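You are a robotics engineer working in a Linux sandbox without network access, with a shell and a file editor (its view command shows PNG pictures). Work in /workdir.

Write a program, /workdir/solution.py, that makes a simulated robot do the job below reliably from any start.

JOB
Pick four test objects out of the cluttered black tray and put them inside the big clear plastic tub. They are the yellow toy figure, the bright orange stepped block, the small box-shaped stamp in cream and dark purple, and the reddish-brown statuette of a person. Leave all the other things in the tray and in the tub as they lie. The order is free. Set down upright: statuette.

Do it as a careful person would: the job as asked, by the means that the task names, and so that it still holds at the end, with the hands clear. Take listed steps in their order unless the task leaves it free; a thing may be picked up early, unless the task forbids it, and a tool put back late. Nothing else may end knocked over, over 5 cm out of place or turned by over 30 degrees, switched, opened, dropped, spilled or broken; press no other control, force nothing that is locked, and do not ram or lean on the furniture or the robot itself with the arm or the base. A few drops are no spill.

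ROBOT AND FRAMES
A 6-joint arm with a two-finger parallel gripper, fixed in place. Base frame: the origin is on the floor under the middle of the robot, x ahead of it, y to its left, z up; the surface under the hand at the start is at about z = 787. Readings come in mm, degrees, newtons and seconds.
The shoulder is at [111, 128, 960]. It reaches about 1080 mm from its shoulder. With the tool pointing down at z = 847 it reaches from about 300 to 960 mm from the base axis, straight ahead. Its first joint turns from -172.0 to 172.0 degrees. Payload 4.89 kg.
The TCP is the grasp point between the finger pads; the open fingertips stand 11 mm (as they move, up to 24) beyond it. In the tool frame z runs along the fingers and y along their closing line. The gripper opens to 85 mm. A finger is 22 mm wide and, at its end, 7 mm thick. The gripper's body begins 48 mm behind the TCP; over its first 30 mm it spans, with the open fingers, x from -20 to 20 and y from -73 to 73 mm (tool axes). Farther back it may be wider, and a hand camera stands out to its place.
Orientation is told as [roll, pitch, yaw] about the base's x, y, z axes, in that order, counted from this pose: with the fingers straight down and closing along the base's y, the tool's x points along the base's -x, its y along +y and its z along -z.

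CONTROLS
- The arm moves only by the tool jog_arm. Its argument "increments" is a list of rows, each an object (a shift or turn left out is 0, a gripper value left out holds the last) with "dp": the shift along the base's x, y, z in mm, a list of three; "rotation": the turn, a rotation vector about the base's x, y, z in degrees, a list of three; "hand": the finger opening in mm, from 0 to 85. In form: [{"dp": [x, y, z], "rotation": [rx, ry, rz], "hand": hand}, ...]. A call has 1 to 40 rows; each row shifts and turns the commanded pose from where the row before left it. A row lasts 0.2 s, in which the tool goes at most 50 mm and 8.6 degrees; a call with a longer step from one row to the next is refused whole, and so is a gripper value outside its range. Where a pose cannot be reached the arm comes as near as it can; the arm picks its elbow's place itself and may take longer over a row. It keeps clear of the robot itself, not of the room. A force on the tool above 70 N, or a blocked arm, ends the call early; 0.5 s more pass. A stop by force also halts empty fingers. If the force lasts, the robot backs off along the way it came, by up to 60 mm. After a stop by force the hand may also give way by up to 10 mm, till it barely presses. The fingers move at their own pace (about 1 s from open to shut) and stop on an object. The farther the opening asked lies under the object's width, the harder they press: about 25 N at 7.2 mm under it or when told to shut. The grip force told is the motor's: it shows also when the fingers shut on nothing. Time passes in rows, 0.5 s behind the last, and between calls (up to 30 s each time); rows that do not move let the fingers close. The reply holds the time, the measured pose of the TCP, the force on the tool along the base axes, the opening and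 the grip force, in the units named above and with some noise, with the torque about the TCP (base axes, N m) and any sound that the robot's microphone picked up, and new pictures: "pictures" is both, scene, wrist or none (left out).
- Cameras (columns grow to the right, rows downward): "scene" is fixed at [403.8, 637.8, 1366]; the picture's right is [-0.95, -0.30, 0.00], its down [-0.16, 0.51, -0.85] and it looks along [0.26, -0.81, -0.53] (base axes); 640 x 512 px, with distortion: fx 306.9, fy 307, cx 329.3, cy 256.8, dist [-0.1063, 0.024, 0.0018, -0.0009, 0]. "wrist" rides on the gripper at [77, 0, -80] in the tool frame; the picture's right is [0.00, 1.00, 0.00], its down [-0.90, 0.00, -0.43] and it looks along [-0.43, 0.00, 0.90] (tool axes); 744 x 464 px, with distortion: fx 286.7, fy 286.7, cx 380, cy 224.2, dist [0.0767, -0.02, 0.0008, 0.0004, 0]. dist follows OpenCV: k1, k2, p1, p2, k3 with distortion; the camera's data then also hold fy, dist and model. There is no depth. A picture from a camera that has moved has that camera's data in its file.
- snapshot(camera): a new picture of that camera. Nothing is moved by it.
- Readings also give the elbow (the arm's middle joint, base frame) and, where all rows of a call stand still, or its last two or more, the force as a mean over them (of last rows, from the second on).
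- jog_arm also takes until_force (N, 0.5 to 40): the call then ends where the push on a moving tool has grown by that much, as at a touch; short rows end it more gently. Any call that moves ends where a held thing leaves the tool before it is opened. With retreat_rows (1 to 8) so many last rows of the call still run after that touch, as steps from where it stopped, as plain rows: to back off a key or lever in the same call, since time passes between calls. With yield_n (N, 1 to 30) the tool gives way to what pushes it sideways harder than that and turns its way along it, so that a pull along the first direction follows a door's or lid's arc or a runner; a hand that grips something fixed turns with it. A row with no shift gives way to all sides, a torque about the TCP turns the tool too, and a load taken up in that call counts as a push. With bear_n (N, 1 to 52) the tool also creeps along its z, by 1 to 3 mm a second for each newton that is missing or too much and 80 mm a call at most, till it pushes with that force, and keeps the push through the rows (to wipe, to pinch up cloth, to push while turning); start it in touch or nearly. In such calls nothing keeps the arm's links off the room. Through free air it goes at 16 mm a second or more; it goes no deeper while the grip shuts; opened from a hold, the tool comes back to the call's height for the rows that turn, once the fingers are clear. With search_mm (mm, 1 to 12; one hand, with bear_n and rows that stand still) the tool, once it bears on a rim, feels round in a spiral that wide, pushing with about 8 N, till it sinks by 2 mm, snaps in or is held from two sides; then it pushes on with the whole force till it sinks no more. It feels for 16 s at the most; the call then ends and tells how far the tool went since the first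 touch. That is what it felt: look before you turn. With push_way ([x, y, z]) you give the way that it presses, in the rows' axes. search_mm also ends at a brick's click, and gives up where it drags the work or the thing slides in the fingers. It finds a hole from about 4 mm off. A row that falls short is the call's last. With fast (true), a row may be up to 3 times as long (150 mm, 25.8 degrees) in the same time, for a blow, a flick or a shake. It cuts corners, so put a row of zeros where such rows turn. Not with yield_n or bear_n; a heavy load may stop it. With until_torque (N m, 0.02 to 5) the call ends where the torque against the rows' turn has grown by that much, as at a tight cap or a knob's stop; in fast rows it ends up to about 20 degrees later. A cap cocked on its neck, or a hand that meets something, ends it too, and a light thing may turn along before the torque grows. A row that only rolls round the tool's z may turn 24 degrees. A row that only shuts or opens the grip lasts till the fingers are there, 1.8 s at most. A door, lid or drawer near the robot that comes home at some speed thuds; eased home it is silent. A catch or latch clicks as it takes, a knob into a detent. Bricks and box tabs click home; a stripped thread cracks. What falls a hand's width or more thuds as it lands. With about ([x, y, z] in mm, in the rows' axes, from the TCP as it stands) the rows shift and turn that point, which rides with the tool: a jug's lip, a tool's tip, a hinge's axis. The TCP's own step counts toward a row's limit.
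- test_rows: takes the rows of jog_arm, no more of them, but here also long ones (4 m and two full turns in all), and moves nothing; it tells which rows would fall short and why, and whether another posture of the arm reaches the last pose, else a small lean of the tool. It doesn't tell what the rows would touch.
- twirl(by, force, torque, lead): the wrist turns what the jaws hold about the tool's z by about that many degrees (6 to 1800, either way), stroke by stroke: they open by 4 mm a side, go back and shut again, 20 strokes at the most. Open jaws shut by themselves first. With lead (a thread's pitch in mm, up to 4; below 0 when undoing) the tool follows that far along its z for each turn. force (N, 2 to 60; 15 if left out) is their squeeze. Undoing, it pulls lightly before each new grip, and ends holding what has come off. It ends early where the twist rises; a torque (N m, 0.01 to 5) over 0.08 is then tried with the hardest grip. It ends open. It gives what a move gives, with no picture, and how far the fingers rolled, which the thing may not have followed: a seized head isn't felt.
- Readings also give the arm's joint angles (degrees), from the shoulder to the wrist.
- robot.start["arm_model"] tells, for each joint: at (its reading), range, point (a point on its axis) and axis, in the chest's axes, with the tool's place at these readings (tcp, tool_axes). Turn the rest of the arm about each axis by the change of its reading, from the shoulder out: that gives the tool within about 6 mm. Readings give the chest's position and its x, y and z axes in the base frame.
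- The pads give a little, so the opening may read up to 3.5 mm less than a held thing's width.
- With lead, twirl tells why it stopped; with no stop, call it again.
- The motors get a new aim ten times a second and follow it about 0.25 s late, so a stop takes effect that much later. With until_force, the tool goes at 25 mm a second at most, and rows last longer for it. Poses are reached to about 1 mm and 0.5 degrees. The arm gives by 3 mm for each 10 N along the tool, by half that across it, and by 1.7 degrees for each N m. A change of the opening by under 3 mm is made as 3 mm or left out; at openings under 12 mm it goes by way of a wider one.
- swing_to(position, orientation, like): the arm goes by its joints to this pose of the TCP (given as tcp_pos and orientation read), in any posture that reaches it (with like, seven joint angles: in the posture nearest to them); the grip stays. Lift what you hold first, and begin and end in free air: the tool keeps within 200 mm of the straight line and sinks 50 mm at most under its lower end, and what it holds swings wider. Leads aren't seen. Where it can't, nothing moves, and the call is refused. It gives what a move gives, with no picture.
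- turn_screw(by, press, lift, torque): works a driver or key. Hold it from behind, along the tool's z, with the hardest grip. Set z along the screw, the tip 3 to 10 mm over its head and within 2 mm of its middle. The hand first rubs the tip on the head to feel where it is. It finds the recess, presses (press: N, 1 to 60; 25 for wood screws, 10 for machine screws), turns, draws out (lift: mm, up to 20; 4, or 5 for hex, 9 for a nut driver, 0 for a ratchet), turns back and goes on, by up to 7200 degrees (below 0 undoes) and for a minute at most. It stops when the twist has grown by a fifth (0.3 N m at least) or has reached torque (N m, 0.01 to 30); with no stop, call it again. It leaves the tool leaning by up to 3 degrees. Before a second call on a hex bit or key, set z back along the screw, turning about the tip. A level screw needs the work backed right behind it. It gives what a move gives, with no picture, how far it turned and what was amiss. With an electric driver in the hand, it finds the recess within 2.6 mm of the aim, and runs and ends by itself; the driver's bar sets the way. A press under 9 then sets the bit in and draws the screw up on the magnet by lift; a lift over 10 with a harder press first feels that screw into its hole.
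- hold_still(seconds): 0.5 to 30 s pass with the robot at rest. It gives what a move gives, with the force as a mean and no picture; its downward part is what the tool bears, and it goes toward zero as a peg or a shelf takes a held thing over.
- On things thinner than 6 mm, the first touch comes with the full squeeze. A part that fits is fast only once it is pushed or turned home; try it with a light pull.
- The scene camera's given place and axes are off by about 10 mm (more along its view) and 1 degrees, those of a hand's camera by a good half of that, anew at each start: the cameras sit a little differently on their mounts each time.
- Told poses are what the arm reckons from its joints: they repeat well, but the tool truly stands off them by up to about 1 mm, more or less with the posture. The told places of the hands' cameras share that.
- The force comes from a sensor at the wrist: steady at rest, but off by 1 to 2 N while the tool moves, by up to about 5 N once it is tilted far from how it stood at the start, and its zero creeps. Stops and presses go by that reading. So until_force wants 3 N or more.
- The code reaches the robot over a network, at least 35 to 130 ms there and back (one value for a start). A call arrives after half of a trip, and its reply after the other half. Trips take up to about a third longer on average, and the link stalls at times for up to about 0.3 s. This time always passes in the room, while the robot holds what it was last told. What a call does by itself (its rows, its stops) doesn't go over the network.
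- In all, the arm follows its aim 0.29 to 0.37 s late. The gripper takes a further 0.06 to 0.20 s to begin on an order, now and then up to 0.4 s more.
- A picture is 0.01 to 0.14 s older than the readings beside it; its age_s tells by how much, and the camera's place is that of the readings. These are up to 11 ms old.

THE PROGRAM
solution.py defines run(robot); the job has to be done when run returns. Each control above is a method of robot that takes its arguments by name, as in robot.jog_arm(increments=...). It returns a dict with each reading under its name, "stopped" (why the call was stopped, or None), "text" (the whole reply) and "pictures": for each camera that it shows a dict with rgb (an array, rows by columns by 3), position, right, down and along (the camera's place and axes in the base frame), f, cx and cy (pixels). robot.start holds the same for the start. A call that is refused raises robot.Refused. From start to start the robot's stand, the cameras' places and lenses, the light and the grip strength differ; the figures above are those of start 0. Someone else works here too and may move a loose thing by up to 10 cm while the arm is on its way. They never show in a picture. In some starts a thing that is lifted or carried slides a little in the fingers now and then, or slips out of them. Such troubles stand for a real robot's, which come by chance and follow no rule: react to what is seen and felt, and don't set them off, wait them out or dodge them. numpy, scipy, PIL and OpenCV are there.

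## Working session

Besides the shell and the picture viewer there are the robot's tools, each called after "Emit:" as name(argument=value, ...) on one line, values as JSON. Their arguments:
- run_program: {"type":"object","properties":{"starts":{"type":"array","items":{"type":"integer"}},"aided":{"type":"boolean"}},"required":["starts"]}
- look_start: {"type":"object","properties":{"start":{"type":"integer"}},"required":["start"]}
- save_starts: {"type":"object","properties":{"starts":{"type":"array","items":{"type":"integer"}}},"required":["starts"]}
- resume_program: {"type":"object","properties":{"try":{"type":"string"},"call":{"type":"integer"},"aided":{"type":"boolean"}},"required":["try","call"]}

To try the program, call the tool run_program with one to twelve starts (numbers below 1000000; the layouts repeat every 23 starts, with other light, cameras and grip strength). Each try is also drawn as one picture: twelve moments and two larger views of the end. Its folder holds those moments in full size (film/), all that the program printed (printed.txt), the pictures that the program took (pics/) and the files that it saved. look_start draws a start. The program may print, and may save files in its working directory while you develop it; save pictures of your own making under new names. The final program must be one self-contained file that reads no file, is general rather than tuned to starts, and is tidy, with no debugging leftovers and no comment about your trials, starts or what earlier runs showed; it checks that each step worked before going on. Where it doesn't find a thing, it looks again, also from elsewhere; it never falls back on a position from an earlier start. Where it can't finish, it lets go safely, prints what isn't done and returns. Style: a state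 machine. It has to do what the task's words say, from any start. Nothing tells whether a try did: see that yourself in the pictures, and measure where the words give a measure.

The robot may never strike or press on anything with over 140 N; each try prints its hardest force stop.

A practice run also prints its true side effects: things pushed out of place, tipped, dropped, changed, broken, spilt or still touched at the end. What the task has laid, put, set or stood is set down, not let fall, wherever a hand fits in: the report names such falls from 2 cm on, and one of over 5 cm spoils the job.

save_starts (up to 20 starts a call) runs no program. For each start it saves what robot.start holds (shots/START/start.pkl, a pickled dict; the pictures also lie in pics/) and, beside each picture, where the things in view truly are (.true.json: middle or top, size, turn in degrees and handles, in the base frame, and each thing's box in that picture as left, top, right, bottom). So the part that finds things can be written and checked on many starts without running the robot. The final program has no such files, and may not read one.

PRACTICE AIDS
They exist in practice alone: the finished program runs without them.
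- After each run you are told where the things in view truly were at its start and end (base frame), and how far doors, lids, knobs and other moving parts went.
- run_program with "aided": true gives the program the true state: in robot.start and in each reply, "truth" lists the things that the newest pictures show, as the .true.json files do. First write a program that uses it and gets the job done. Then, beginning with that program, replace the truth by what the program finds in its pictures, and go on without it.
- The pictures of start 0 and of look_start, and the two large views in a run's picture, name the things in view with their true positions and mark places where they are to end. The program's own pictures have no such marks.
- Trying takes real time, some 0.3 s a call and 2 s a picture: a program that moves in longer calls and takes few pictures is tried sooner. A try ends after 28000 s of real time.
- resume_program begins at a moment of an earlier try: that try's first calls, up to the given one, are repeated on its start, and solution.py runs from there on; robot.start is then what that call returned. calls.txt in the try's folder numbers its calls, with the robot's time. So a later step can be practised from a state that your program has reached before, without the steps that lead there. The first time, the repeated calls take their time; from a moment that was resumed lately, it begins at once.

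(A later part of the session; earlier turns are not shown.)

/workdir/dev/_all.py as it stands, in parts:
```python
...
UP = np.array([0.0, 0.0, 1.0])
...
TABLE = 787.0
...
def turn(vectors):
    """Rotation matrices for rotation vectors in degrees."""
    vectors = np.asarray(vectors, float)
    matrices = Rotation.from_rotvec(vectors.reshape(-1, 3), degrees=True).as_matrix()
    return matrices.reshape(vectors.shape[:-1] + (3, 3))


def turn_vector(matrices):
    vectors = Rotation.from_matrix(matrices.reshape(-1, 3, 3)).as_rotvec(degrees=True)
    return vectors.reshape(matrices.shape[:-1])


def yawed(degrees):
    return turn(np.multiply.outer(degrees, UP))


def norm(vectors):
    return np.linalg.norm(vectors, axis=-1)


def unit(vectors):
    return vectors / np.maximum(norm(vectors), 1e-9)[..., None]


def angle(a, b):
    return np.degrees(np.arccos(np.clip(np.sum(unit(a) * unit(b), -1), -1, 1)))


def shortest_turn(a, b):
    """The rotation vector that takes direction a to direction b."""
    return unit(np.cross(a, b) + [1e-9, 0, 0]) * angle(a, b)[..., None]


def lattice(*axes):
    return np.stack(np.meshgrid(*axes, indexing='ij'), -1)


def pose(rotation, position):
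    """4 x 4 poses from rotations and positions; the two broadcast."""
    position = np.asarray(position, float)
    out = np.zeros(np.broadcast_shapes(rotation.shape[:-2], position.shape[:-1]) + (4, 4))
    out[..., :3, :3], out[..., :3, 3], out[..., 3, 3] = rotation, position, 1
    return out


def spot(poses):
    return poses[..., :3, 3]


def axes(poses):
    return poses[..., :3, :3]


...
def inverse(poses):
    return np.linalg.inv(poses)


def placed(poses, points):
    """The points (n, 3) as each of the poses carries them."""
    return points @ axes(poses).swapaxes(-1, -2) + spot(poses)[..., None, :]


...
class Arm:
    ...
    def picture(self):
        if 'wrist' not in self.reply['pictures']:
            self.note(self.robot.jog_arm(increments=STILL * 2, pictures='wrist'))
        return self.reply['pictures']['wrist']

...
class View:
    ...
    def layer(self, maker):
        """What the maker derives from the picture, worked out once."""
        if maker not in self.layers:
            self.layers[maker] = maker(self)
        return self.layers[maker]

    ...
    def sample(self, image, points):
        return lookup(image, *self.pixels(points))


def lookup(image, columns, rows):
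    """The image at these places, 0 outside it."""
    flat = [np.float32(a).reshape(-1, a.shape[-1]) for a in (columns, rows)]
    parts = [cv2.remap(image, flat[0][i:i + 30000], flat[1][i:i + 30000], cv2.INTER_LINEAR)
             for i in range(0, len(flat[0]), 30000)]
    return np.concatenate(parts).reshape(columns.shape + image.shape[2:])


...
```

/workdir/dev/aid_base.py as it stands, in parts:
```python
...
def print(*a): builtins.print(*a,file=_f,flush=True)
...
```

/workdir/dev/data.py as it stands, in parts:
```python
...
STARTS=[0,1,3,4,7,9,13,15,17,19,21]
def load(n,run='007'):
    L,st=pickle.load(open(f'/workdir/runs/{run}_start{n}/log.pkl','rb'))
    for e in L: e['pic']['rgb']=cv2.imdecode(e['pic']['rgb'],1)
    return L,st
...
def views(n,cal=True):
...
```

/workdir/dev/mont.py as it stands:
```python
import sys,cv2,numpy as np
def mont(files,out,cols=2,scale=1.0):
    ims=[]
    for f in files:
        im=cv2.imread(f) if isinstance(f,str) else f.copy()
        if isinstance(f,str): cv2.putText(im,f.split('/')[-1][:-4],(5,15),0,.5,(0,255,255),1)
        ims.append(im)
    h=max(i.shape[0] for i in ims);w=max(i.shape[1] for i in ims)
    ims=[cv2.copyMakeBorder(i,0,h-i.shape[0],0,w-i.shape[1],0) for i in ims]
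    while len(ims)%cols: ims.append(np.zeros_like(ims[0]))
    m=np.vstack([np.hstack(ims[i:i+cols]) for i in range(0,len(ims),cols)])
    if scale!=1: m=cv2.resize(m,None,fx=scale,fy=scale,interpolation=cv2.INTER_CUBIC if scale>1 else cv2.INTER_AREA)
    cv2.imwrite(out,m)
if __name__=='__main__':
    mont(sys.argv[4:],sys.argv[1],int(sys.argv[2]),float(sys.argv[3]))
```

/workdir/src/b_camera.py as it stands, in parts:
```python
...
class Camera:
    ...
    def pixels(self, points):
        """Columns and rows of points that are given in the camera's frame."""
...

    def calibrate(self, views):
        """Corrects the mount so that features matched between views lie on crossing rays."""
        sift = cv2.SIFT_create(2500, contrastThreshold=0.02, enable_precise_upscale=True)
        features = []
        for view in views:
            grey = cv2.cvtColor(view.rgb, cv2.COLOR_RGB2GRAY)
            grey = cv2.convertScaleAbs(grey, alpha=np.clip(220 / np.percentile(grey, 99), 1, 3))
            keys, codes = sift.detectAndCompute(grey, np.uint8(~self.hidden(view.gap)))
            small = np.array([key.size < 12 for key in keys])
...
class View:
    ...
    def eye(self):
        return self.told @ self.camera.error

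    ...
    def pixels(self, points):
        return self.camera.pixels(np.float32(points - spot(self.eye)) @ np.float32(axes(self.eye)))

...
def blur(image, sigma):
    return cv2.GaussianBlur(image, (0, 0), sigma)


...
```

```bash
cd /workdir/src; python - <<'EOF'
s=open('b_camera.py').read()
s=s.replace('''    def calibrate(self, views):''','''    def whiten(self, views):
        """Takes the colour cast from the many grey surfaces in the pictures."""
        colours = np.vstack([blur(np.float32(view.rgb), 3)[::8, ::8].reshape(-1, 3) for view in views])
        colours = colours[(colours.min(1) > 35) & (colours.max(1) < 230)]
        shares = colours / colours.mean(1, keepdims=True)
        grey = np.median(shares, 0)
        self.balance = 1 / np.median(shares[norm(shares - grey) < 0.1], 0)

    def calibrate(self, views):''')
open('b_camera.py','w').write(s)
EOF
cat > c_shapes.py <<'EOF'


# ---------------------------------------------------------------- the four things

def box(middle, half, rounding=0.0):
    def distance(p):
        q = np.abs(p - middle) - half + rounding
        return norm(np.maximum(q, 0)) + np.minimum(q.max(-1), 0) - rounding
    return distance


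def egg(middle, radii):
    def distance(p):
        q = (p - middle) / radii + 1e-6
        return norm(q) * (norm(q) - 1) / norm(q / radii)
    return distance


def limb(start, end, start_radius, end_radius):
    def distance(p):
        line = np.subtract(end, start)
        t = np.clip((p - start) @ line / (line @ line), 0, 1)
        return norm(p - start - t[..., None] * line) - start_radius - t * (end_radius - start_radius)
    return distance


def polygon_distance(corners, p):
    """Signed distance of points in the plane from a polygon, negative inside."""
    corners = np.asarray(corners, float)
    nearest, inside = np.inf, False
    for a, b in zip(corners, np.roll(corners, -1, 0)):
        edge, q = b - a, p - a
        nearest = np.minimum(nearest, norm(q - np.clip(q @ edge / (edge @ edge), 0, 1)[..., None] * edge))
        left = (edge[0] * q[..., 1] - edge[1] * q[..., 0]) * edge[1] > 0
        inside = inside ^ (((a[1] > p[..., 1]) != (b[1] > p[..., 1])) & left)
    return np.where(inside, -nearest, nearest)


def prism(axis, low, high, corners):
    def distance(p):
        flat = polygon_distance(corners, np.delete(p, axis, -1))
        lengthwise = np.maximum(low - p[..., axis], p[..., axis] - high)
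        return np.hypot(np.maximum(flat, 0), np.maximum(lengthwise, 0)) + np.minimum(np.maximum(flat, lengthwise), 0)
    return distance


def paired(part):
    """The part and its mirror image across y."""
    return lambda p: part(np.stack([p[..., 0], np.abs(p[..., 1]), p[..., 2]], -1))


def sphere_points(count):
    z = 1 - (2 * np.arange(count) + 1) / count
    around = np.arange(count) * np.pi * (3 - np.sqrt(5))
    return np.stack([np.sqrt(1 - z * z) * np.cos(around), np.sqrt(1 - z * z) * np.sin(around), z], 1)


def spread(points, count):
    """Indices of points in an order that covers the cloud evenly from the first on."""
    order, gaps = [0], np.full(len(points), np.inf)
    for _ in range(min(count, len(points)) - 1):
        gaps = np.minimum(gaps, norm(points - points[order[-1]]))
        order.append(gaps.argmax())
    return order


class Field:
    """Distances on a regular grid; beyond the grid its border values hold."""

    def __init__(self, values, corner, cell):
        self.values, self.corner, self.cell = np.float32(values), np.asarray(corner, float), cell

    def __call__(self, points):
        index = np.moveaxis((points - self.corner) / self.cell, -1, 0)
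        return ndimage.map_coordinates(self.values, index, order=1, mode='nearest')


SIGHTS = sphere_points(300)


class Thing:
    """A thing's shape and colours, and where it was last seen."""

    def __init__(self, name, half, parts, pinch_axes, rests, upright=False):
        self.name, self.pinch_axes, self.upright = name, pinch_axes, upright
        self.rests = np.array(rests, float)      # its own directions that point up when it lies still
        self.colours = list(parts)
        self.pose = None
        grid = lattice(*[np.arange(-h - 12.3, h + 13, 1.5) for h in half])
        per_colour = np.array([np.min([part(grid) for part in group], 0) for group in parts.values()])
        values = per_colour.min(0)
        self.distance = Field(values, grid[0, 0, 0], 1.5)
        self.middle = grid[values < 0].mean(0)
        skin = np.abs(values) < 0.75
        normals = unit(np.stack(np.gradient(values), -1)[skin])
        self.skin = grid[skin] - normals * values[skin][:, None]
        self.skin_normals = normals
        order = spread(self.skin, 2400)
        self.points, self.normals = np.float32(self.skin[order]), np.float32(normals[order])
        self.labels = per_colour.argmin(0)[skin][order]
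        self.area = skin.sum() * 1.5 ** 2
        self.radius = norm(self.points).max()
        self.visible = np.ones((len(SIGHTS), len(order)), bool)
        solid = np.pad(values < 0, 1)
        for run in np.arange(2, 80, 3.0):
            ahead = self.points + 1.2 * self.normals + run * SIGHTS[:, None]
            index = np.rint((ahead - grid[0, 0, 0]) / 1.5).astype(int) + 1
            self.visible &= ~solid.take(np.ravel_multi_index(np.moveaxis(index, -1, 0), solid.shape, mode='clip'))


def make_things():
    x, y, z = np.eye(3)
    block = Thing('orange stepped block', (49, 17, 38), {'orange': [
        prism(1, -16.5, -3.2, [(-49, -37.5), (49, -37.5), (49, 37.5), (3, 37), (-12.5, 1.5), (-26.5, -1.5),
                               (-32, -19.5), (-49, -22.5)]),
        prism(1, -6, 16.5, [(-49, -37.5), (10.5, -37.5), (11.5, 28), (0, 27), (-4.5, 15), (-5, -7), (-22.5, -6),
                            (-23, -22), (-49, -22)])]}, (0, 1, 2), (z, y, -x))
    toy = Thing('yellow toy figure', (72, 60, 21), {'yellow': [
        egg((-1.5, 0, 0), (39.5, 32, 21)), egg((24.5, 0, 0), (15.5, 28, 14)), egg((56.5, 0, 1), (15, 15, 15)),
        limb((30, 0, 0), (50, 0, 1), 13, 12), paired(limb((-15, 15.5, -1.5), (-49, 23.5, -1), 16.5, 15)),
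        paired(box((-63, 29, 0), (7, 11.5, 16), 4)), paired(limb((29.5, 16, 0), (15.5, 40, 1), 11, 9.5)),
        paired(egg((8.5, 51.5, 2), (11, 8.5, 4))), paired(limb((5, 47, 2), (-3, 48, 2), 3, 2.5))]}, (1, 2), (z, -z))
    stamp = Thing('cream and purple stamp', (43, 30, 18), {
        'cream': [paired(prism(1, 24, 30, [(-33, -17), (-8, -18), (32, -13), (32, 13), (-8, 18), (-33, 17)])),
                  box((-28.5, 0, 15.5), (4.5, 26, 1.8)), box((-28.5, 0, -15.5), (4.5, 26, 1.8))],
        'purple': [box((12, 0, 0), (24, 23.5, 16.5), 1)],
        'dark': [box((39, 0, 0), (4, 22, 14), 2), box((-16, 0, 0), (5, 17, 14))]}, (1, 2), (z, -z, x, y, -y))
    statuette = Thing('reddish-brown statuette', (29, 35, 44), {'brown': [
        box((0, 0, -36.5), (28.5, 34.5, 7), 0.5), limb((6, 0, -26), (6.5, 0, -1), 15.5, 15),
        egg((7, 0, 4.5), (14, 19, 9)), egg((6, 0, 29), (14.7, 14.7, 14.7)), limb((6, 0, 8), (6, 0, 20), 6, 6),
        paired(limb((7, 20, 6), (2, 21.5, -12), 5, 5.5)), paired(limb((1.5, 21.5, -11.5), (-13.5, 14.5, -16.5), 5.5, 5)),
        paired(limb((0, 9, -23), (-19, 11, -24), 7, 6)), paired(box((-23, 10.5, -19), (3.5, 5.5, 10), 2.5))]},
        (0, 1, 2), (z,), upright=True)
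    return [block, toy, stamp, statuette]
EOF
cd ../dev; cat >> data.py <<'EOF'
NAMES=['printed step block','toy figure','self-inking stamp','printed statuette']
def things():
    import os
    f='/workdir/dev/things.pkl'
    if not os.path.exists(f) or os.path.getmtime(f)<os.path.getmtime('/workdir/src/c_shapes.py'): pickle.dump(make_things(),open(f,'wb'))
    return pickle.load(open(f,'rb'))
def true_pose(T,k):
    t=T[NAMES[k]];R=yawed(t['yaw']+(90 if k!=2 else -90))
    if k==2:R=R@turn([0,2,0])
    return pose(R,np.array(t['centre'])+[(2,0,2),(0,0,0),(2,-1,2),(2,0,2)][k])
def render(v,th,P):
    "label image by painter's algorithm"
    X=placed(P,th.skin);u,w=v.pixels(X);d=norm(X-spot(v.eye));o=np.argsort(-d)
    from scipy.spatial import cKDTree
    lab=th.labels[cKDTree(th.points).query(th.skin)[1]]
    im=np.zeros(v.rgb.shape[:2],np.uint8)
    for i in o: cv2.circle(im,(int(u[i]*8),int(w[i]*8)),int(8*287*.95/d[i]),int(lab[i])+1,-1,8,3)
    return im
EOF
python - <<'EOF'
import time;t=time.time()
from data import *
TH=things();print(time.time()-t,[(t.middle,len(t.skin)) for t in TH])
C={}
rows=[]
for n in STARTS:
    V,T,st=views(n);print(n,V[0].camera.balance)
    row=[]
    for k,th in enumerate(TH):
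        for j,v in enumerate([v for v in V if v.tag==NAMES[k]]):
            im=render(v,th,true_pose(T,k));f=blur(np.float32(v.rgb),.7)*v.camera.balance
            for l,c in enumerate(th.colours):
                m=cv2.erode(np.uint8(im==l+1),np.ones((3,3)))>0;C.setdefault(c,{}).setdefault(n,[]).append(f[m])
            if k>=2 and j in(0,1,3) and n in (0,3,9,15,17,19):
                u,w=[int(a[0]) for a in v.pixels(spot(true_pose(T,k))[None])]
                o=np.uint8(f.clip(0,255));o=cv2.resize(o,None,fx=2,fy=2,interpolation=cv2.INTER_CUBIC)
                cv2.drawContours(o,cv2.findContours(cv2.resize(np.uint8(im==1),None,fx=2,fy=2),cv2.RETR_LIST,cv2.CHAIN_APPROX_NONE)[0],-1,(0,255,0),1) if j==1 else 0
                rows.append(o[max(0,2*w-130):2*w+130,2*u-140:2*u+140,::-1])
pickle.dump(C,open('colours.pkl','wb'))
mont(rows,'t.png',6)
EOF
```

```text
10.105149984359741 [(array([ 4.21, -4.04, -8.81]), 8671), (array([-7.83,  0.04, -0.19]), 12178), (array([ 7.5 , -0.12,  0.15]), 10699), (array([  1.4 ,  -0.03, -18.52]), 9602)]
0 [0.98 0.99 1.04]
1 [1.02 0.98 1.01]
3 [0.98 0.99 1.04]
4 [1.   0.99 1.01]
7 [0.99 0.99 1.03]
9 [1.03 0.98 0.99]
13 [0.99 0.99 1.02]
15 [0.98 0.98 1.05]
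17 [0.95 0.99 1.08]
19 [1.02 0.98 1.  ]
21 [0.97 0.99 1.05]
```

View /workdir/dev/t.png

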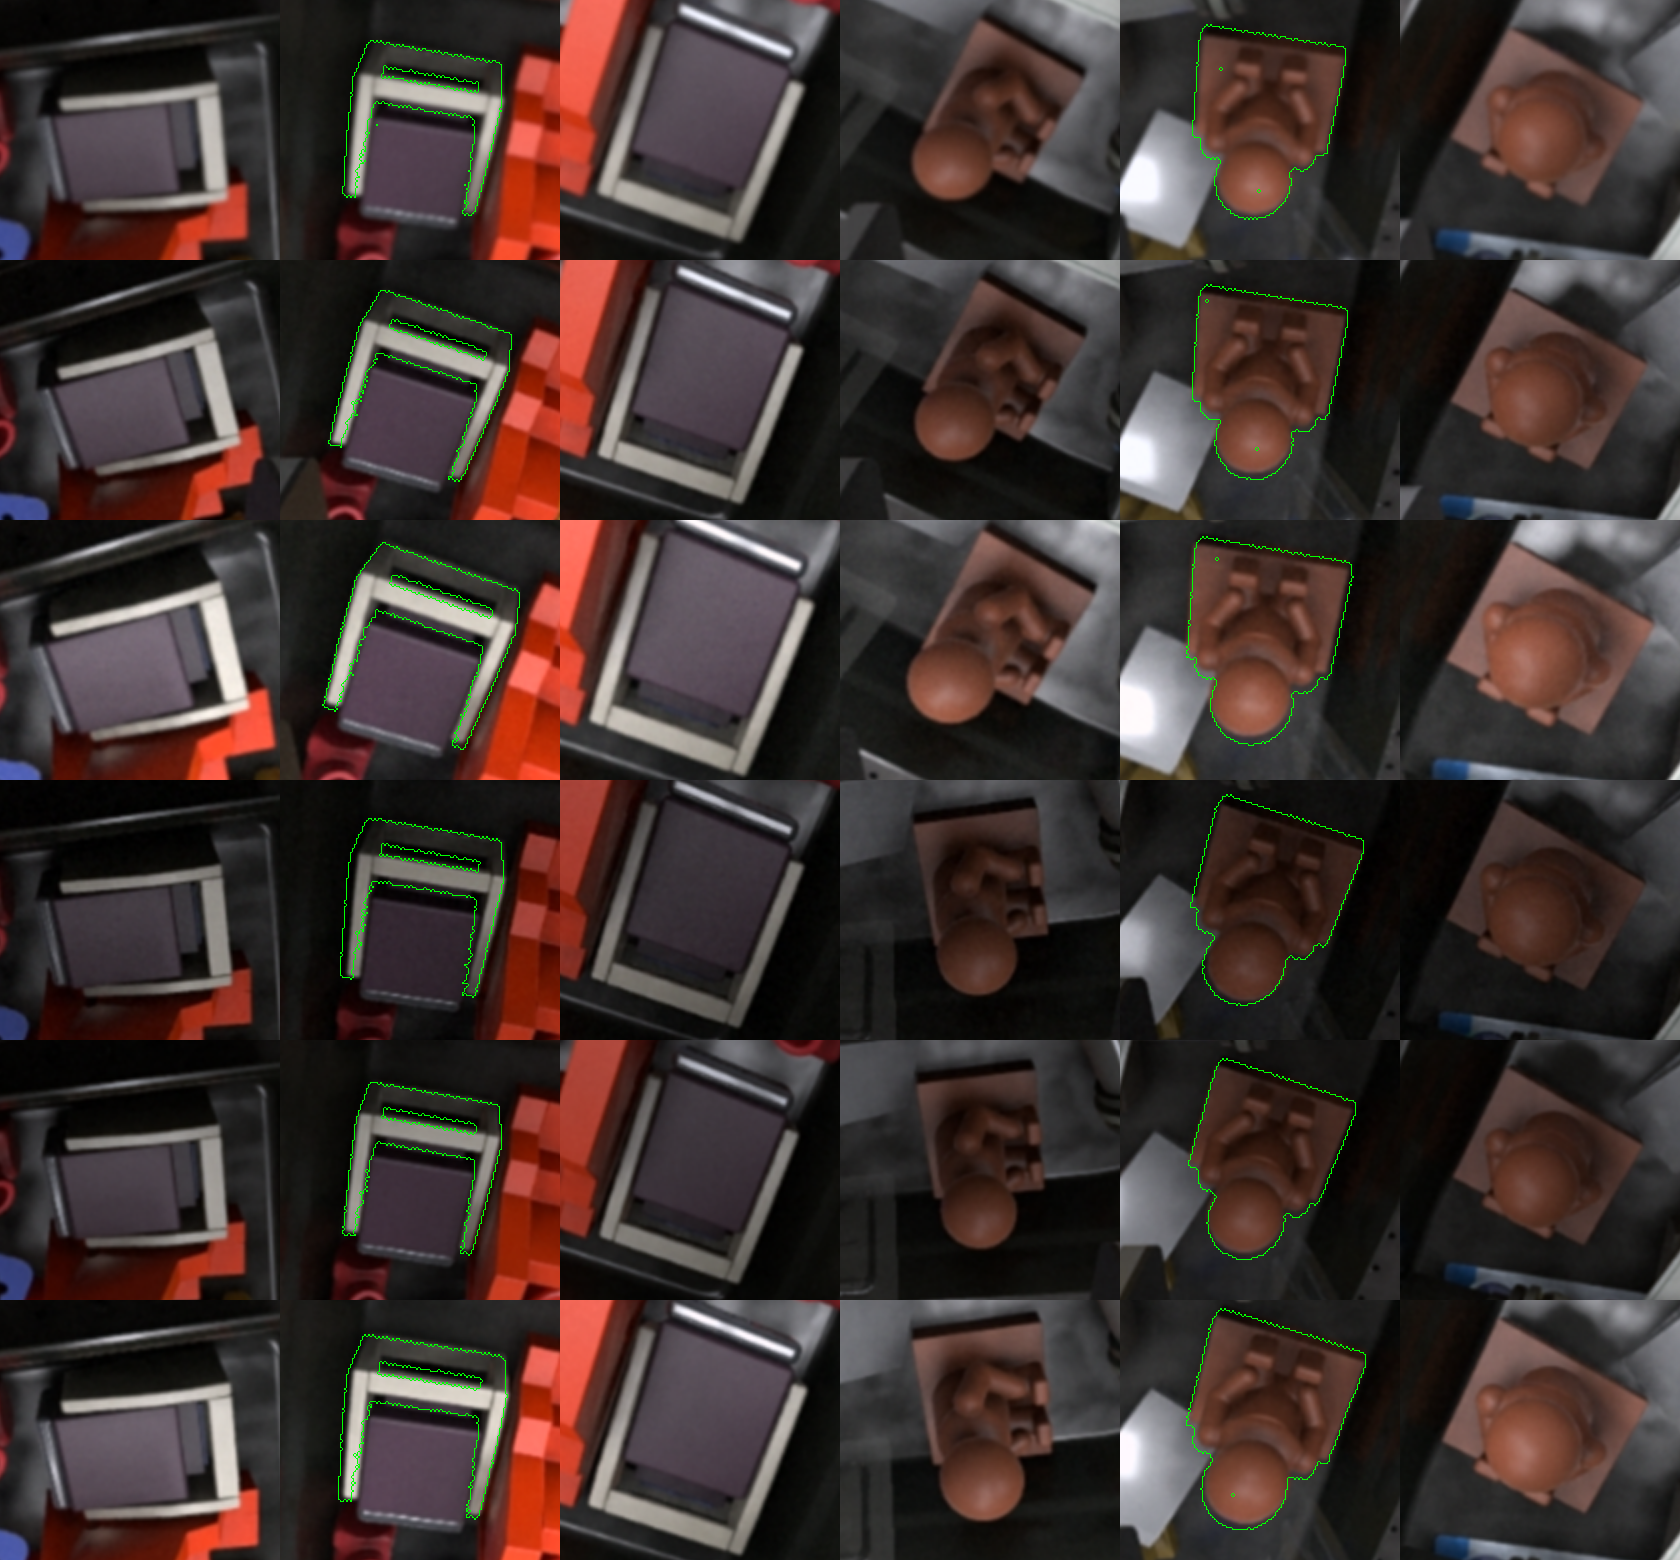

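```bash
cd /workdir/dev; cat > col1.py <<'EOF'
from data import *
TH=things();C={}
def hsv(f):
    h=cv2.cvtColor(np.float32(f).reshape(1,-1,3)/255,cv2.COLOR_RGB2HSV)[0];h[:,0]=(h[:,0]+120)%360-120;return h*[1,1,255]
BG=[]
for n in STARTS:
    V,T,st=views(n)
    for j,v in enumerate(V):
        f=blur(np.float32(v.rgb),.7)*v.camera.balance;bg=v.layer(uncovered)>0
        for k,th in enumerate(TH):
            P=true_pose(T,k);X=placed(P,th.points);N=th.normals@axes(P).T;d=unit(spot(v.eye)-X)
            u,w=v.pixels(X);m=np.zeros(bg.shape,np.uint8);cv2.fillConvexPoly(m,cv2.convexHull(np.int32(np.c_[u,w])),1);bg&=cv2.dilate(m,np.ones((5,5)))==0
            if v.tag!=NAMES[k]: continue
            vis=th.visible[np.argmax(SIGHTS@(d.mean(0)@axes(P)))]&((N*d).sum(1)>.4)&(v.sample(v.layer(uncovered),X)>.9)
            c=v.sample(f,X)
            for l,name in enumerate(th.colours):
                for lit in (0,1): C.setdefault((name,lit),[]).append(c[vis&(th.labels==l)&((N[:,2]>.5)==lit)])
        BG.append(f[bg][::40])
BG=hsv(np.vstack(BG))
out=[]
def plot(h,t,ylim=1,col=1):
    H=np.histogram2d(h[:,col],h[:,0],bins=(100,180),range=((0,ylim),(-100,80)))[0]
    im=cv2.applyColorMap(np.uint8(np.log1p(H/H.max()*300)/np.log(301)*255),cv2.COLORMAP_INFERNO);im=cv2.resize(im,None,fx=3,fy=3,interpolation=0)
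    for x in range(-100,80,20):
        cv2.putText(im,str(x),((x+100)*3-8,296),0,.35,(255,255,255),1)
        for y in range(0,100,10):cv2.circle(im,((x+100)*3,y*3),1,(255,255,255),-1)
    cv2.putText(im,t,(5,15),0,.5,(0,255,0),1);return im
for key in C:
    h=hsv(np.vstack(C[key]));print(key,len(h),'H',np.percentile(h[:,0],[5,25,50,75,95]),'S',np.percentile(h[:,1],[5,25,50,75,95]),'V',np.percentile(h[:,2],[5,25,50,75,95]))
    if key[0]!='dark':out.append(plot(h[h[:,2]>20],str(key)))
out.append(plot(BG[BG[:,2]>25],'bg'));out.append(plot(BG[(BG[:,2]>25)&(BG[:,1]>.2)],'bg sat'))
mont(out,'t.png',3)
EOF
python col1.py
```

```text
('orange', 0) 16623 H [-14.52   8.28  10.21  12.66  26.33] S [0.1  0.72 0.92 0.97 0.99] V [ 32.33  61.4   82.6  115.1  174.85]
('orange', 1) 10500 H [ 5.54  6.87  7.89  9.33 10.47] S [0.63 0.71 0.79 0.83 0.9 ] V [112.   157.76 188.82 217.69 246.91]
('cream', 0) 5995 H [ 8.17 10.43 31.08 45.05 62.13] S [0.08 0.18 0.29 0.86 0.96] V [  5.54  14.18  52.69 131.43 194.18]
('cream', 1) 7029 H [-17.34  27.56  34.18  37.56  43.65] S [0.05 0.07 0.08 0.1  0.32] V [ 31.15  77.48 138.44 175.3  207.72]
('purple', 0) 649 H [-54.86 -41.79  -5.42  14.79  36.63] S [0.06 0.15 0.21 0.39 0.97] V [  6.64  19.3   50.75  96.04 169.26]
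('purple', 1) 9224 H [-60.24 -53.5  -47.98 -43.51   9.31] S [0.1  0.13 0.17 0.22 0.72] V [ 42.27  63.11  77.9   90.97 127.05]
('dark', 0) 993 H [-77.76 -45.58  13.    36.52  64.49] S [0.04 0.08 0.11 0.16 0.97] V [  6.36  41.69  64.3  107.37 175.19]
('dark', 1) 2930 H [-114.35  -77.72  -52.31  -36.83  235.52] S [0.06 0.08 0.12 0.18 0.55] V [ 20.41  46.15  60.43  87.02 191.45]
('yellow', 0) 3952 H [34.33 43.96 48.98 49.9  50.62] S [0.56 0.66 0.7  0.76 0.87] V [ 54.82  94.28 128.2  165.21 205.46]
('yellow', 1) 31141 H [46.19 49.23 50.19 51.17 55.44] S [0.48 0.58 0.62 0.65 0.7 ] V [128.63 174.14 211.44 237.47 259.86]
('brown', 0) 5804 H [11.4  13.92 15.21 16.02 17.21] S [0.42 0.55 0.6  0.65 0.76] V [ 21.73  45.07  62.41  84.78 116.1 ]
('brown', 1) 15478 H [ 8.55 11.56 13.28 14.51 16.01] S [0.27 0.38 0.46 0.54 0.61] V [ 44.71  69.78  90.63 110.48 140.22]
```

View /workdir/dev/t.png

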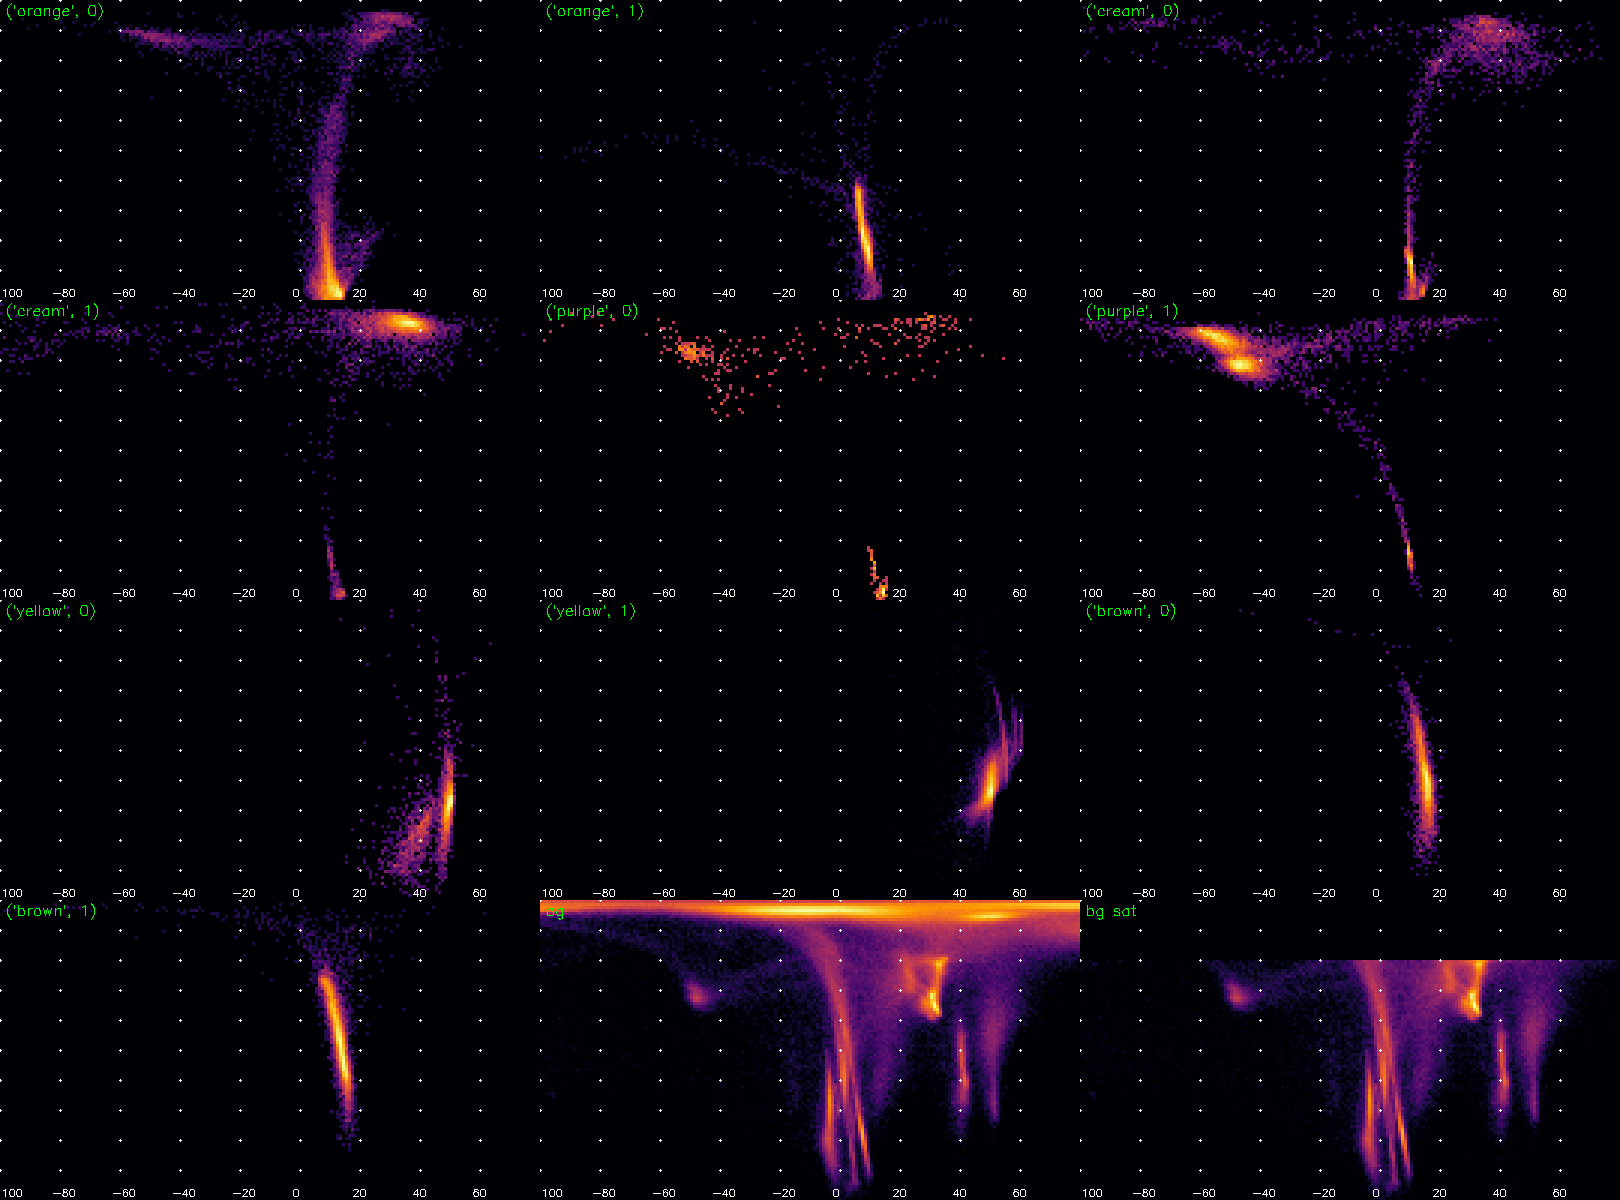

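```bash
cd /workdir/src; cat > d_find.py <<'EOF'


# ---------------------------------------------------------------- finding the things

def band(values, low, high, soft):
    """1 between low and high, 0 outside, with soft borders."""
    return np.clip(np.minimum(values - low, high - values) / soft + 0.5, 0, 1)


def balanced(view):
    return blur(np.float32(view.rgb), 0.7) * view.camera.balance


def hsv(view):
    hue, saturation, value = cv2.split(cv2.cvtColor(view.layer(balanced), cv2.COLOR_RGB2HSV))
    return (hue + 120) % 360 - 120, saturation, value


def colour_match(view, colour):
    """How well each pixel matches the colour, from 0 to 1."""
    hue, sat, value = view.layer(hsv)
    red = hue - 18 * (sat - 0.6)        # sheen turns the hue of red things as it pales them
    if colour == 'orange':
        match = band(red, 2.5, 10.5 + 80 * np.maximum(sat - 0.85, 0), 2.5) * band(sat, 0.5, 2, 0.1)
    elif colour == 'brown':
        match = band(red, 10.8, 22, 2.5) * band(sat, 0.23, 0.84, 0.08)
    elif colour == 'yellow':
        match = band(hue, 43 - 40 * np.maximum(sat - 0.6, 0), 64, 5) * band(sat, 0.38, 2, 0.12)
    elif colour == 'purple':
        match = band(hue, -80, -25, 14) * band(sat, 0.07, 0.3, 0.04)
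    elif colour == 'cream':
        match = band(hue, 14, 54, 12) * band(sat, 0.045, 0.2, 0.03) * band(value, 50, 999, 30)
    else:
        return 0.5 * band(sat, -1, 0.35, 0.1)
    own = match * value
    return match * band(value, 16, 999, 10) * np.minimum(own / (0.6 * cv2.dilate(own, np.ones((3, 3))) + 1e-3), 1)


def evidence(view, thing, sigma):
    """For and against each of the thing's colours, in light and in shade, stacked in one tall picture."""
    key = (thing.name, sigma)
    if key not in view.layers:
        dark = band(view.layer(hsv)[2], -99, 36, 20)
        sheets = []
        for colour in thing.colours:
            lit = 2 * colour_match(view, colour) - 1
            shaded = np.maximum(lit, 0.9 * dark - 1)
            sheets += [np.pad(blur(sheet * view.layer(uncovered), sigma), ((1, 1), (0, 0))) for sheet in (lit, shaded)]
        view.layers[key] = np.float32(np.vstack(sheets))
    return view.layers[key]


def outlook(thing, view, poses, count):
    """Where the thing's points show in the view at each pose, and the solid angle that each fills."""
    points, normals = thing.points[:count], thing.normals[:count]
    relative = np.float32(inverse(view.eye) @ poses)
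    seen = placed(relative, points)
    eyes = -np.einsum('nij,ni->nj', axes(relative), spot(relative))
    facing = np.maximum(eyes @ normals.T - np.sum(points * normals, 1), 0)
    square = np.einsum('npi,npi->np', seen, seen)
    solid = facing / (square * np.sqrt(square)) * thing.visible[np.argmax(eyes @ SIGHTS.T, 1), :count]
    return *view.camera.pixels(seen), solid * (4 / count)


def agreement(thing, views, poses, count, sigma, centre):
    """How much of its own colours the thing's outline would hold at each pose; about 1 at best."""
    total = np.zeros(len(poses))
    for first in range(0, len(poses), 200):
        some = poses[first:first + 200]
        sheet = 2 * thing.labels[:count] + (some[:, 2, :3] @ thing.normals[:count].T < 0.4)
        for view in views:
            columns, rows, solid = outlook(thing, view, some, count)
            height = view.camera.shape[0]
            found = lookup(evidence(view, thing, sigma), columns, rows.clip(-1, height) + 1 + sheet * (height + 2))
            total[first:first + 200] += np.sum(found * solid, 1) * norm(spot(view.eye) - centre) ** 2
    return total / len(views)


def purity(thing, views, at):
    """The mean evidence over what shows of the thing at this pose, from -1 to 1."""
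    centre, shown = spot(at), 0.05 * len(views)
    for view in views:
        columns, rows, solid = outlook(thing, view, at[None], 1200)
        solid = solid * (np.array(thing.colours)[thing.labels[:1200]] != 'dark')
        shown += np.sum(lookup(view.layer(uncovered), columns, rows) * solid) * norm(spot(view.eye) - centre) ** 2
    return agreement(thing, views, at[None], 1200, 1, centre)[0] * len(views) / shown


def climb(score, seeds, reach, rounds, trials=24, shrink=0.8):
    """Random search from each seed; reach is the first spread of turns and shifts, in the base frame
    (six numbers) or as a matrix whose rows are the free ways. Gives poses and scores, best first."""
    random = np.random.default_rng(0)
    reach = np.diag(reach) if np.ndim(reach) == 1 else np.array(reach)
    poses, every = seeds.copy(), np.arange(len(seeds))
    for k in range(rounds):
        steps = random.standard_normal((trials // 2, len(reach))) @ reach * shrink ** k
        steps = np.vstack([np.zeros(6), steps, -steps])
        scores = score(nudged(poses[:, None], steps).reshape(-1, 4, 4)).reshape(len(poses), -1)
        order = np.argsort(-scores, 1)
        blend = nudged(poses, steps[order[:, :max(3, trials // 6)]].mean(1))
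        poses = np.where((score(blend) > scores.max(1))[:, None, None], blend, nudged(poses, steps[order[:, 0]]))
    scores = score(poses)
    order = every[np.argsort(-scores)]
    return poses[order], scores[order]


def nudged(poses, steps):
    return pose(turn(steps[..., :3]) @ axes(poses), spot(poses) + steps[..., 3:])


def distinct(poses, count, degrees):
    """The first poses that are turned by so much against each other."""
    kept, free = [], np.ones(len(poses), bool)
    while free.any() and len(kept) < count:
        kept.append(free.argmax())
        free &= np.einsum('nij,ij->n', axes(poses), axes(poses[kept[-1]])) < 1 + 2 * np.cos(np.radians(degrees))
    return poses[kept]


def fitness(thing, views, centre, count, sigma):
    """A score for poses of a thing that lies somewhere: it likes to rest flat and can't sink in the table."""
    def score(poses):
        lowest = np.min(poses[:, 2, :3] @ thing.points[:300].T, 1) + poses[:, 2, 3]
        tilt = angle(poses[:, None, 2, :3], thing.rests).min(1)
        return (agreement(thing, views, poses, count, sigma, centre)
                - 0.01 * np.maximum(TABLE - 2 - lowest, 0) - 0.001 * np.minimum(tilt, 20))
    return score


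def refine(thing, views, seeds, reach=1.0):
    """The best pose near the seeds."""
    centre = spot(seeds[0])
    poses, _ = climb(fitness(thing, views, centre, 700, 2), seeds, np.multiply([5, 5, 5, 3, 3, 3], reach), 9)
    poses, scores = climb(fitness(thing, views, centre, 2400, 1), poses[:1], [2, 2, 2, 1, 1, 1], 12, 30, 0.85)
    return poses[0], scores[0]


def fit(thing, views, centre):
    """The best pose of a thing that lies about there, in whatever way."""
    ups = np.vstack([thing.rests, sphere_points(90)])
    rotations = (yawed(np.arange(0, 360, 15))[:, None] @ turn(shortest_turn(ups, UP))).reshape(-1, 3, 3)
    seeds = pose(rotations, centre - rotations @ thing.middle)
    rough = fitness(thing, views, centre, 220, 3.5)
    seeds = distinct(seeds[np.argsort(-rough(seeds))], 50, 24)
    seeds, _ = climb(rough, seeds, [8, 8, 8, 7, 7, 8], 7, 18)
    return refine(thing, views, distinct(seeds, 8, 15))


ROOM = np.float32(lattice(np.arange(250, 1200, 8), np.arange(-700, 700, 8), np.arange(TABLE + 12, TABLE + 130, 12)))


def votes(thing, views):
    """For each place over the table, how much the views agree that the thing's colours show there."""
    total, seen = 0, 0.5
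    for view in views:
        match = sum(colour_match(view, colour) * (0.5 if colour == 'cream' else 1)
                    for colour in thing.colours if colour != 'dark')
        sigma = 9 * view.camera.matrix[0, 0] / (view.eye[2, 3] - TABLE)
        free = view.layer(uncovered)
        both = view.sample(blur(np.dstack([np.float32(match) * free, free]), sigma), ROOM)
        total, seen = total + both[..., 0], seen + both[..., 1]
    return ndimage.gaussian_filter((total / (seen + 1)) ** 2, 1)


def peaks(volume, count):
    """The middles of the strongest heaps of votes."""
    volume, found = volume.copy(), []
    floor = max(0.003, 0.12 * volume.max())
    while len(found) < count and volume.max() > floor:
        top = np.unravel_index(volume.argmax(), volume.shape)
        near = norm(ROOM[..., :2] - ROOM[top][:2]) < 45
        weight = np.maximum(volume[near] - 0.5 * volume[top], 0)
        found.append(weight @ ROOM[near] / weight.sum())
        volume[near] = 0
    return found
EOF
cd ../dev; cat > tf1.py <<'EOF'
from data import *
import time,sys
TH=things()
def err(P,Q):
    E=turn_vector(axes(P)@axes(Q).T);return np.r_[spot(P)-spot(Q),E]
for n in map(int,sys.argv[1:]):
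    V,T,st=views(n)
    for k,th in enumerate(TH):
        t=time.time();Q=true_pose(T,k);vol=votes(th,V[1:7]);pk=peaks(vol,3);t1=time.time()-t
        o=[]
        for p in pk:
            P,s=fit(th,V[1:7],p);o.append(f'{np.round(p-spot(Q))} s{s:.2f} p{purity(th,V[1:7],P):.2f}')
            if p is pk[0]: P0=P
        t2=time.time()-t;t=time.time()
        vs=[v for v in V if v.tag==NAMES[k]];P,s=fit(th,vs,placed(P0,th.middle[None])[0])
        print(n,k,' | '.join(o),f'{t1:.1f} {t2:.1f}\n      far',err(P0,Q).round(0),'near',err(P,Q).round(1),f's{s:.2f} p{purity(th,vs,P):.2f} {time.time()-t:.1f}s')
EOF
(python tf1.py 0 15 > o1.txt 2>&1 & OMP_NUM_THREADS=1 sleep 3; python tf1.py 9 17 > o2.txt 2>&1; wait); cat o1.txt o2.txt
```

```text
0 0 [ 0.  1. -1.] s0.50 p0.56 | [-43.   3. -22.] s0.53 p0.57 | [  86. -233.  -16.] s-0.12 p-0.26 0.4 4.9
      far [-4.  3.  3.  2. -1.  2.] near [-1.9  1.4  1.9  3.4  0.7  1.7] s0.54 p0.69 1.3s
0 1 [-9.  4.  2.] s0.81 p0.81 | [-53.  -9.   5.] s0.80 p0.82 | [-49.  32.  -4.] s0.80 p0.82 0.2 5.0
      far [ -1.   2.   0. 179.  -9.   4.] near [ -0.7   0.6   0.5 179.5  -9.8   3. ] s1.16 p0.92 1.2s
0 2 [ 1.  1. 16.] s0.07 p0.10 | [ 40.  13. -16.] s0.10 p0.11 | [  -8. -270.  -14.] s-0.15 p-0.63 0.2 6.7
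      far [-2.  1.  0.  0. -2.  2.] near [-1.6  0.8 -0.3 -0.2  0.5  1.1] s0.34 p0.46 1.6s
0 3 [ -2.   4. -21.] s0.31 p0.65 | [ 36.  15. -41.] s0.37 p0.65 | [ 51. -17. -40.] s0.31 p0.66 0.2 4.7
      far [-4.  3.  7. -0.  1.  5.] near [-0.1  1.4 -0.  -1.1  1.4 -1.3] s0.66 p0.88 1.2s
15 0 [-3. -0.  6.] s0.21 p0.29 | [  94. -217.   27.] s-0.11 p-0.26 | [-48.   5. -20.] s0.23 p0.29 0.3 4.6
      far [-3.  2.  3.  0. -0.  0.] near [-3.3  1.7  2.2  2.8 -0.2  2. ] s0.29 p0.38 1.5s
15 1 [-15.   5.   2.] s0.84 p0.82 | [28.  8. -4.] s0.83 p0.82 | [-56.  36.  -3.] s0.84 p0.82 0.3 5.3
      far [ -1.   3.   1. 179.  -9.   5.] near [  -1.3    2.3    1.5 -179.5    9.5   -4.1] s1.17 p0.92 1.2s
15 2 [ 4.  0. 15.] s0.04 p0.08 | [ 40.  31. -19.] s0.07 p0.10 | [211. 664.  68.] s0.06 p0.54 0.2 6.0
      far [-2.  2.  1. -0. -1.  2.] near [-2.5  1.3  0.6 -2.2  2.   1.7] s0.28 p0.39 1.9s
15 3 [  0.   4. -17.] s0.33 p0.65 | [ 31.  27. -43.] s0.34 p0.65 | [-48.  17.  29.] s0.29 p0.58 0.2 5.2
      far [-3.  2.  4. -0. -0.  3.] near [-2.   1.5  2.3 -0.4 -0.3  0.5] s0.58 p0.81 1.6s
9 0 [ 3. -1.  1.] s0.53 p0.54 | [-43.   3. -21.] s0.53 p0.55 | [  78. -233.   -5.] s-0.19 p-0.38 0.4 6.0
      far [-4.  1.  3.  1. -1.  1.] near [-2.9 -0.7  1.5  1.9  1.6  0.7] s0.52 p0.66 1.9s
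9 1 [-25.   4.   1.] s0.84 p0.73 | [22.  9. -4.] s0.83 p0.73 | [-62. -29.   8.] s0.80 p0.73 0.3 5.3
      far [ -2.   1.   1. 176. -10.   6.] near [ -1.8   0.3   0.5 178.7  -9.5   3.1] s1.02 p0.81 1.8s
9 2 [ 0. -1. 15.] s0.07 p0.08 | [ 40.  14. -17.] s0.10 p0.10 | [  -4. -285.   -8.] s-0.20 p-0.66 0.3 6.5
      far [-2. -0.  0. -0. -2.  1.] near [-2.5 -0.9 -0.6 -2.2 -0.7  0.8] s0.38 p0.50 1.4s
9 3 [ -3.   3. -20.] s0.30 p0.66 | [ 37.  15. -43.] s0.36 p0.65 | [ 48. -18. -40.] s0.36 p0.64 0.2 4.7
      far [-4.  0.  4. -0. -0.  3.] near [-2.8 -0.7  1.1 -0.1 -0.9  0.1] s0.64 p0.89 1.4s
17 0 [-3. -2.  4.] s0.27 p0.39 | [-49.   2. -20.] s0.29 p0.40 | [  92. -234.   -6.] s-0.14 p-0.18 0.3 4.9
      far [-5.  1.  3.  0. -3.  2.] near [-3.7 -0.   2.   3.8  0.   2.7] s0.36 p0.48 1.5s
17 1 [-16.   2.   2.] s0.84 p0.81 | [28.  4. -5.] s0.84 p0.81 | [-57. -27.   9.] s0.84 p0.81 0.2 5.4
      far [ -2.  -0.   1. 178.  -9.   5.] near [  -2.    -0.6    1.4 -179.6    9.5   -3.8] s1.17 p0.92 1.3s
17 2 [ 3. -1. 15.] s0.03 p0.08 | [209. 663.  69.] s0.07 p0.55 | [268. 680.  60.] s0.07 p0.56 0.3 5.7
      far [-2. -0.  0. -0. -2.  1.] near [-2.5 -0.3 -0.1 -0.8 -0.6  0.8] s0.25 p0.35 1.4s
17 3 [ -1.   2. -19.] s0.35 p0.68 | [ 30.  30. -44.] s0.36 p0.67 | [-49.  10.  25.] s0.31 p0.59 0.2 4.6
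      far [-3.  0.  4.  0. -0.  3.] near [-3.  -1.   2.7  0.5 -0.6  0.9] s0.63 p0.86 0.9s
```

```bash
cd /workdir/dev; cat >> data.py <<'EOF'
def crop(v,im,c,r=70,s=2):
    u,w=[int(a[0]) for a in v.pixels(np.array(c,float)[None])];im=cv2.copyMakeBorder(im,r,r,r,r,0)
    u=np.clip(u,0,743);w=np.clip(w,0,463)
    return cv2.resize(im[w:w+2*r,u:u+2*r],None,fx=s,fy=s,interpolation=cv2.INTER_CUBIC if s>1 else cv2.INTER_AREA)
def bgr(v,g=.7): return np.uint8(255*(v.rgb[...,::-1]/255.)**g)
def drawn(v,th,P,im=None):
    im=bgr(v) if im is None else im.copy()
    m=render(v,th,P);cv2.drawContours(im,cv2.findContours(np.uint8(m>0),cv2.RETR_LIST,cv2.CHAIN_APPROX_NONE)[0],-1,(0,255,0),1);return im
def evim(v,th):
    e=evidence(v,th,1).reshape(-1,466,744)[:,1:-1];o=np.zeros((464,744,3))
    o[...,2]=e[0];o[...,1]=e[1] if len(e)==2 else e[2];o[...,0]=e[1]
    return np.uint8((o+1)*127)
EOF
python - <<'EOF'
from data import *
TH=things();out=[]
for n,k in ((15,0),(17,0),(17,2)):
    V,T,st=views(n);th=TH[k];vs=[v for v in V if v.tag==NAMES[k]];Q=true_pose(T,k);P,s=fit(th,vs,spot(Q))
    out+=[crop(v,drawn(v,th,P),spot(Q),80,2) for v in vs]+[crop(v,evim(v,th),spot(Q),80,2) for v in vs]
mont(out,'t.png',4,.9)
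EOF
```

```text
(no output)
```

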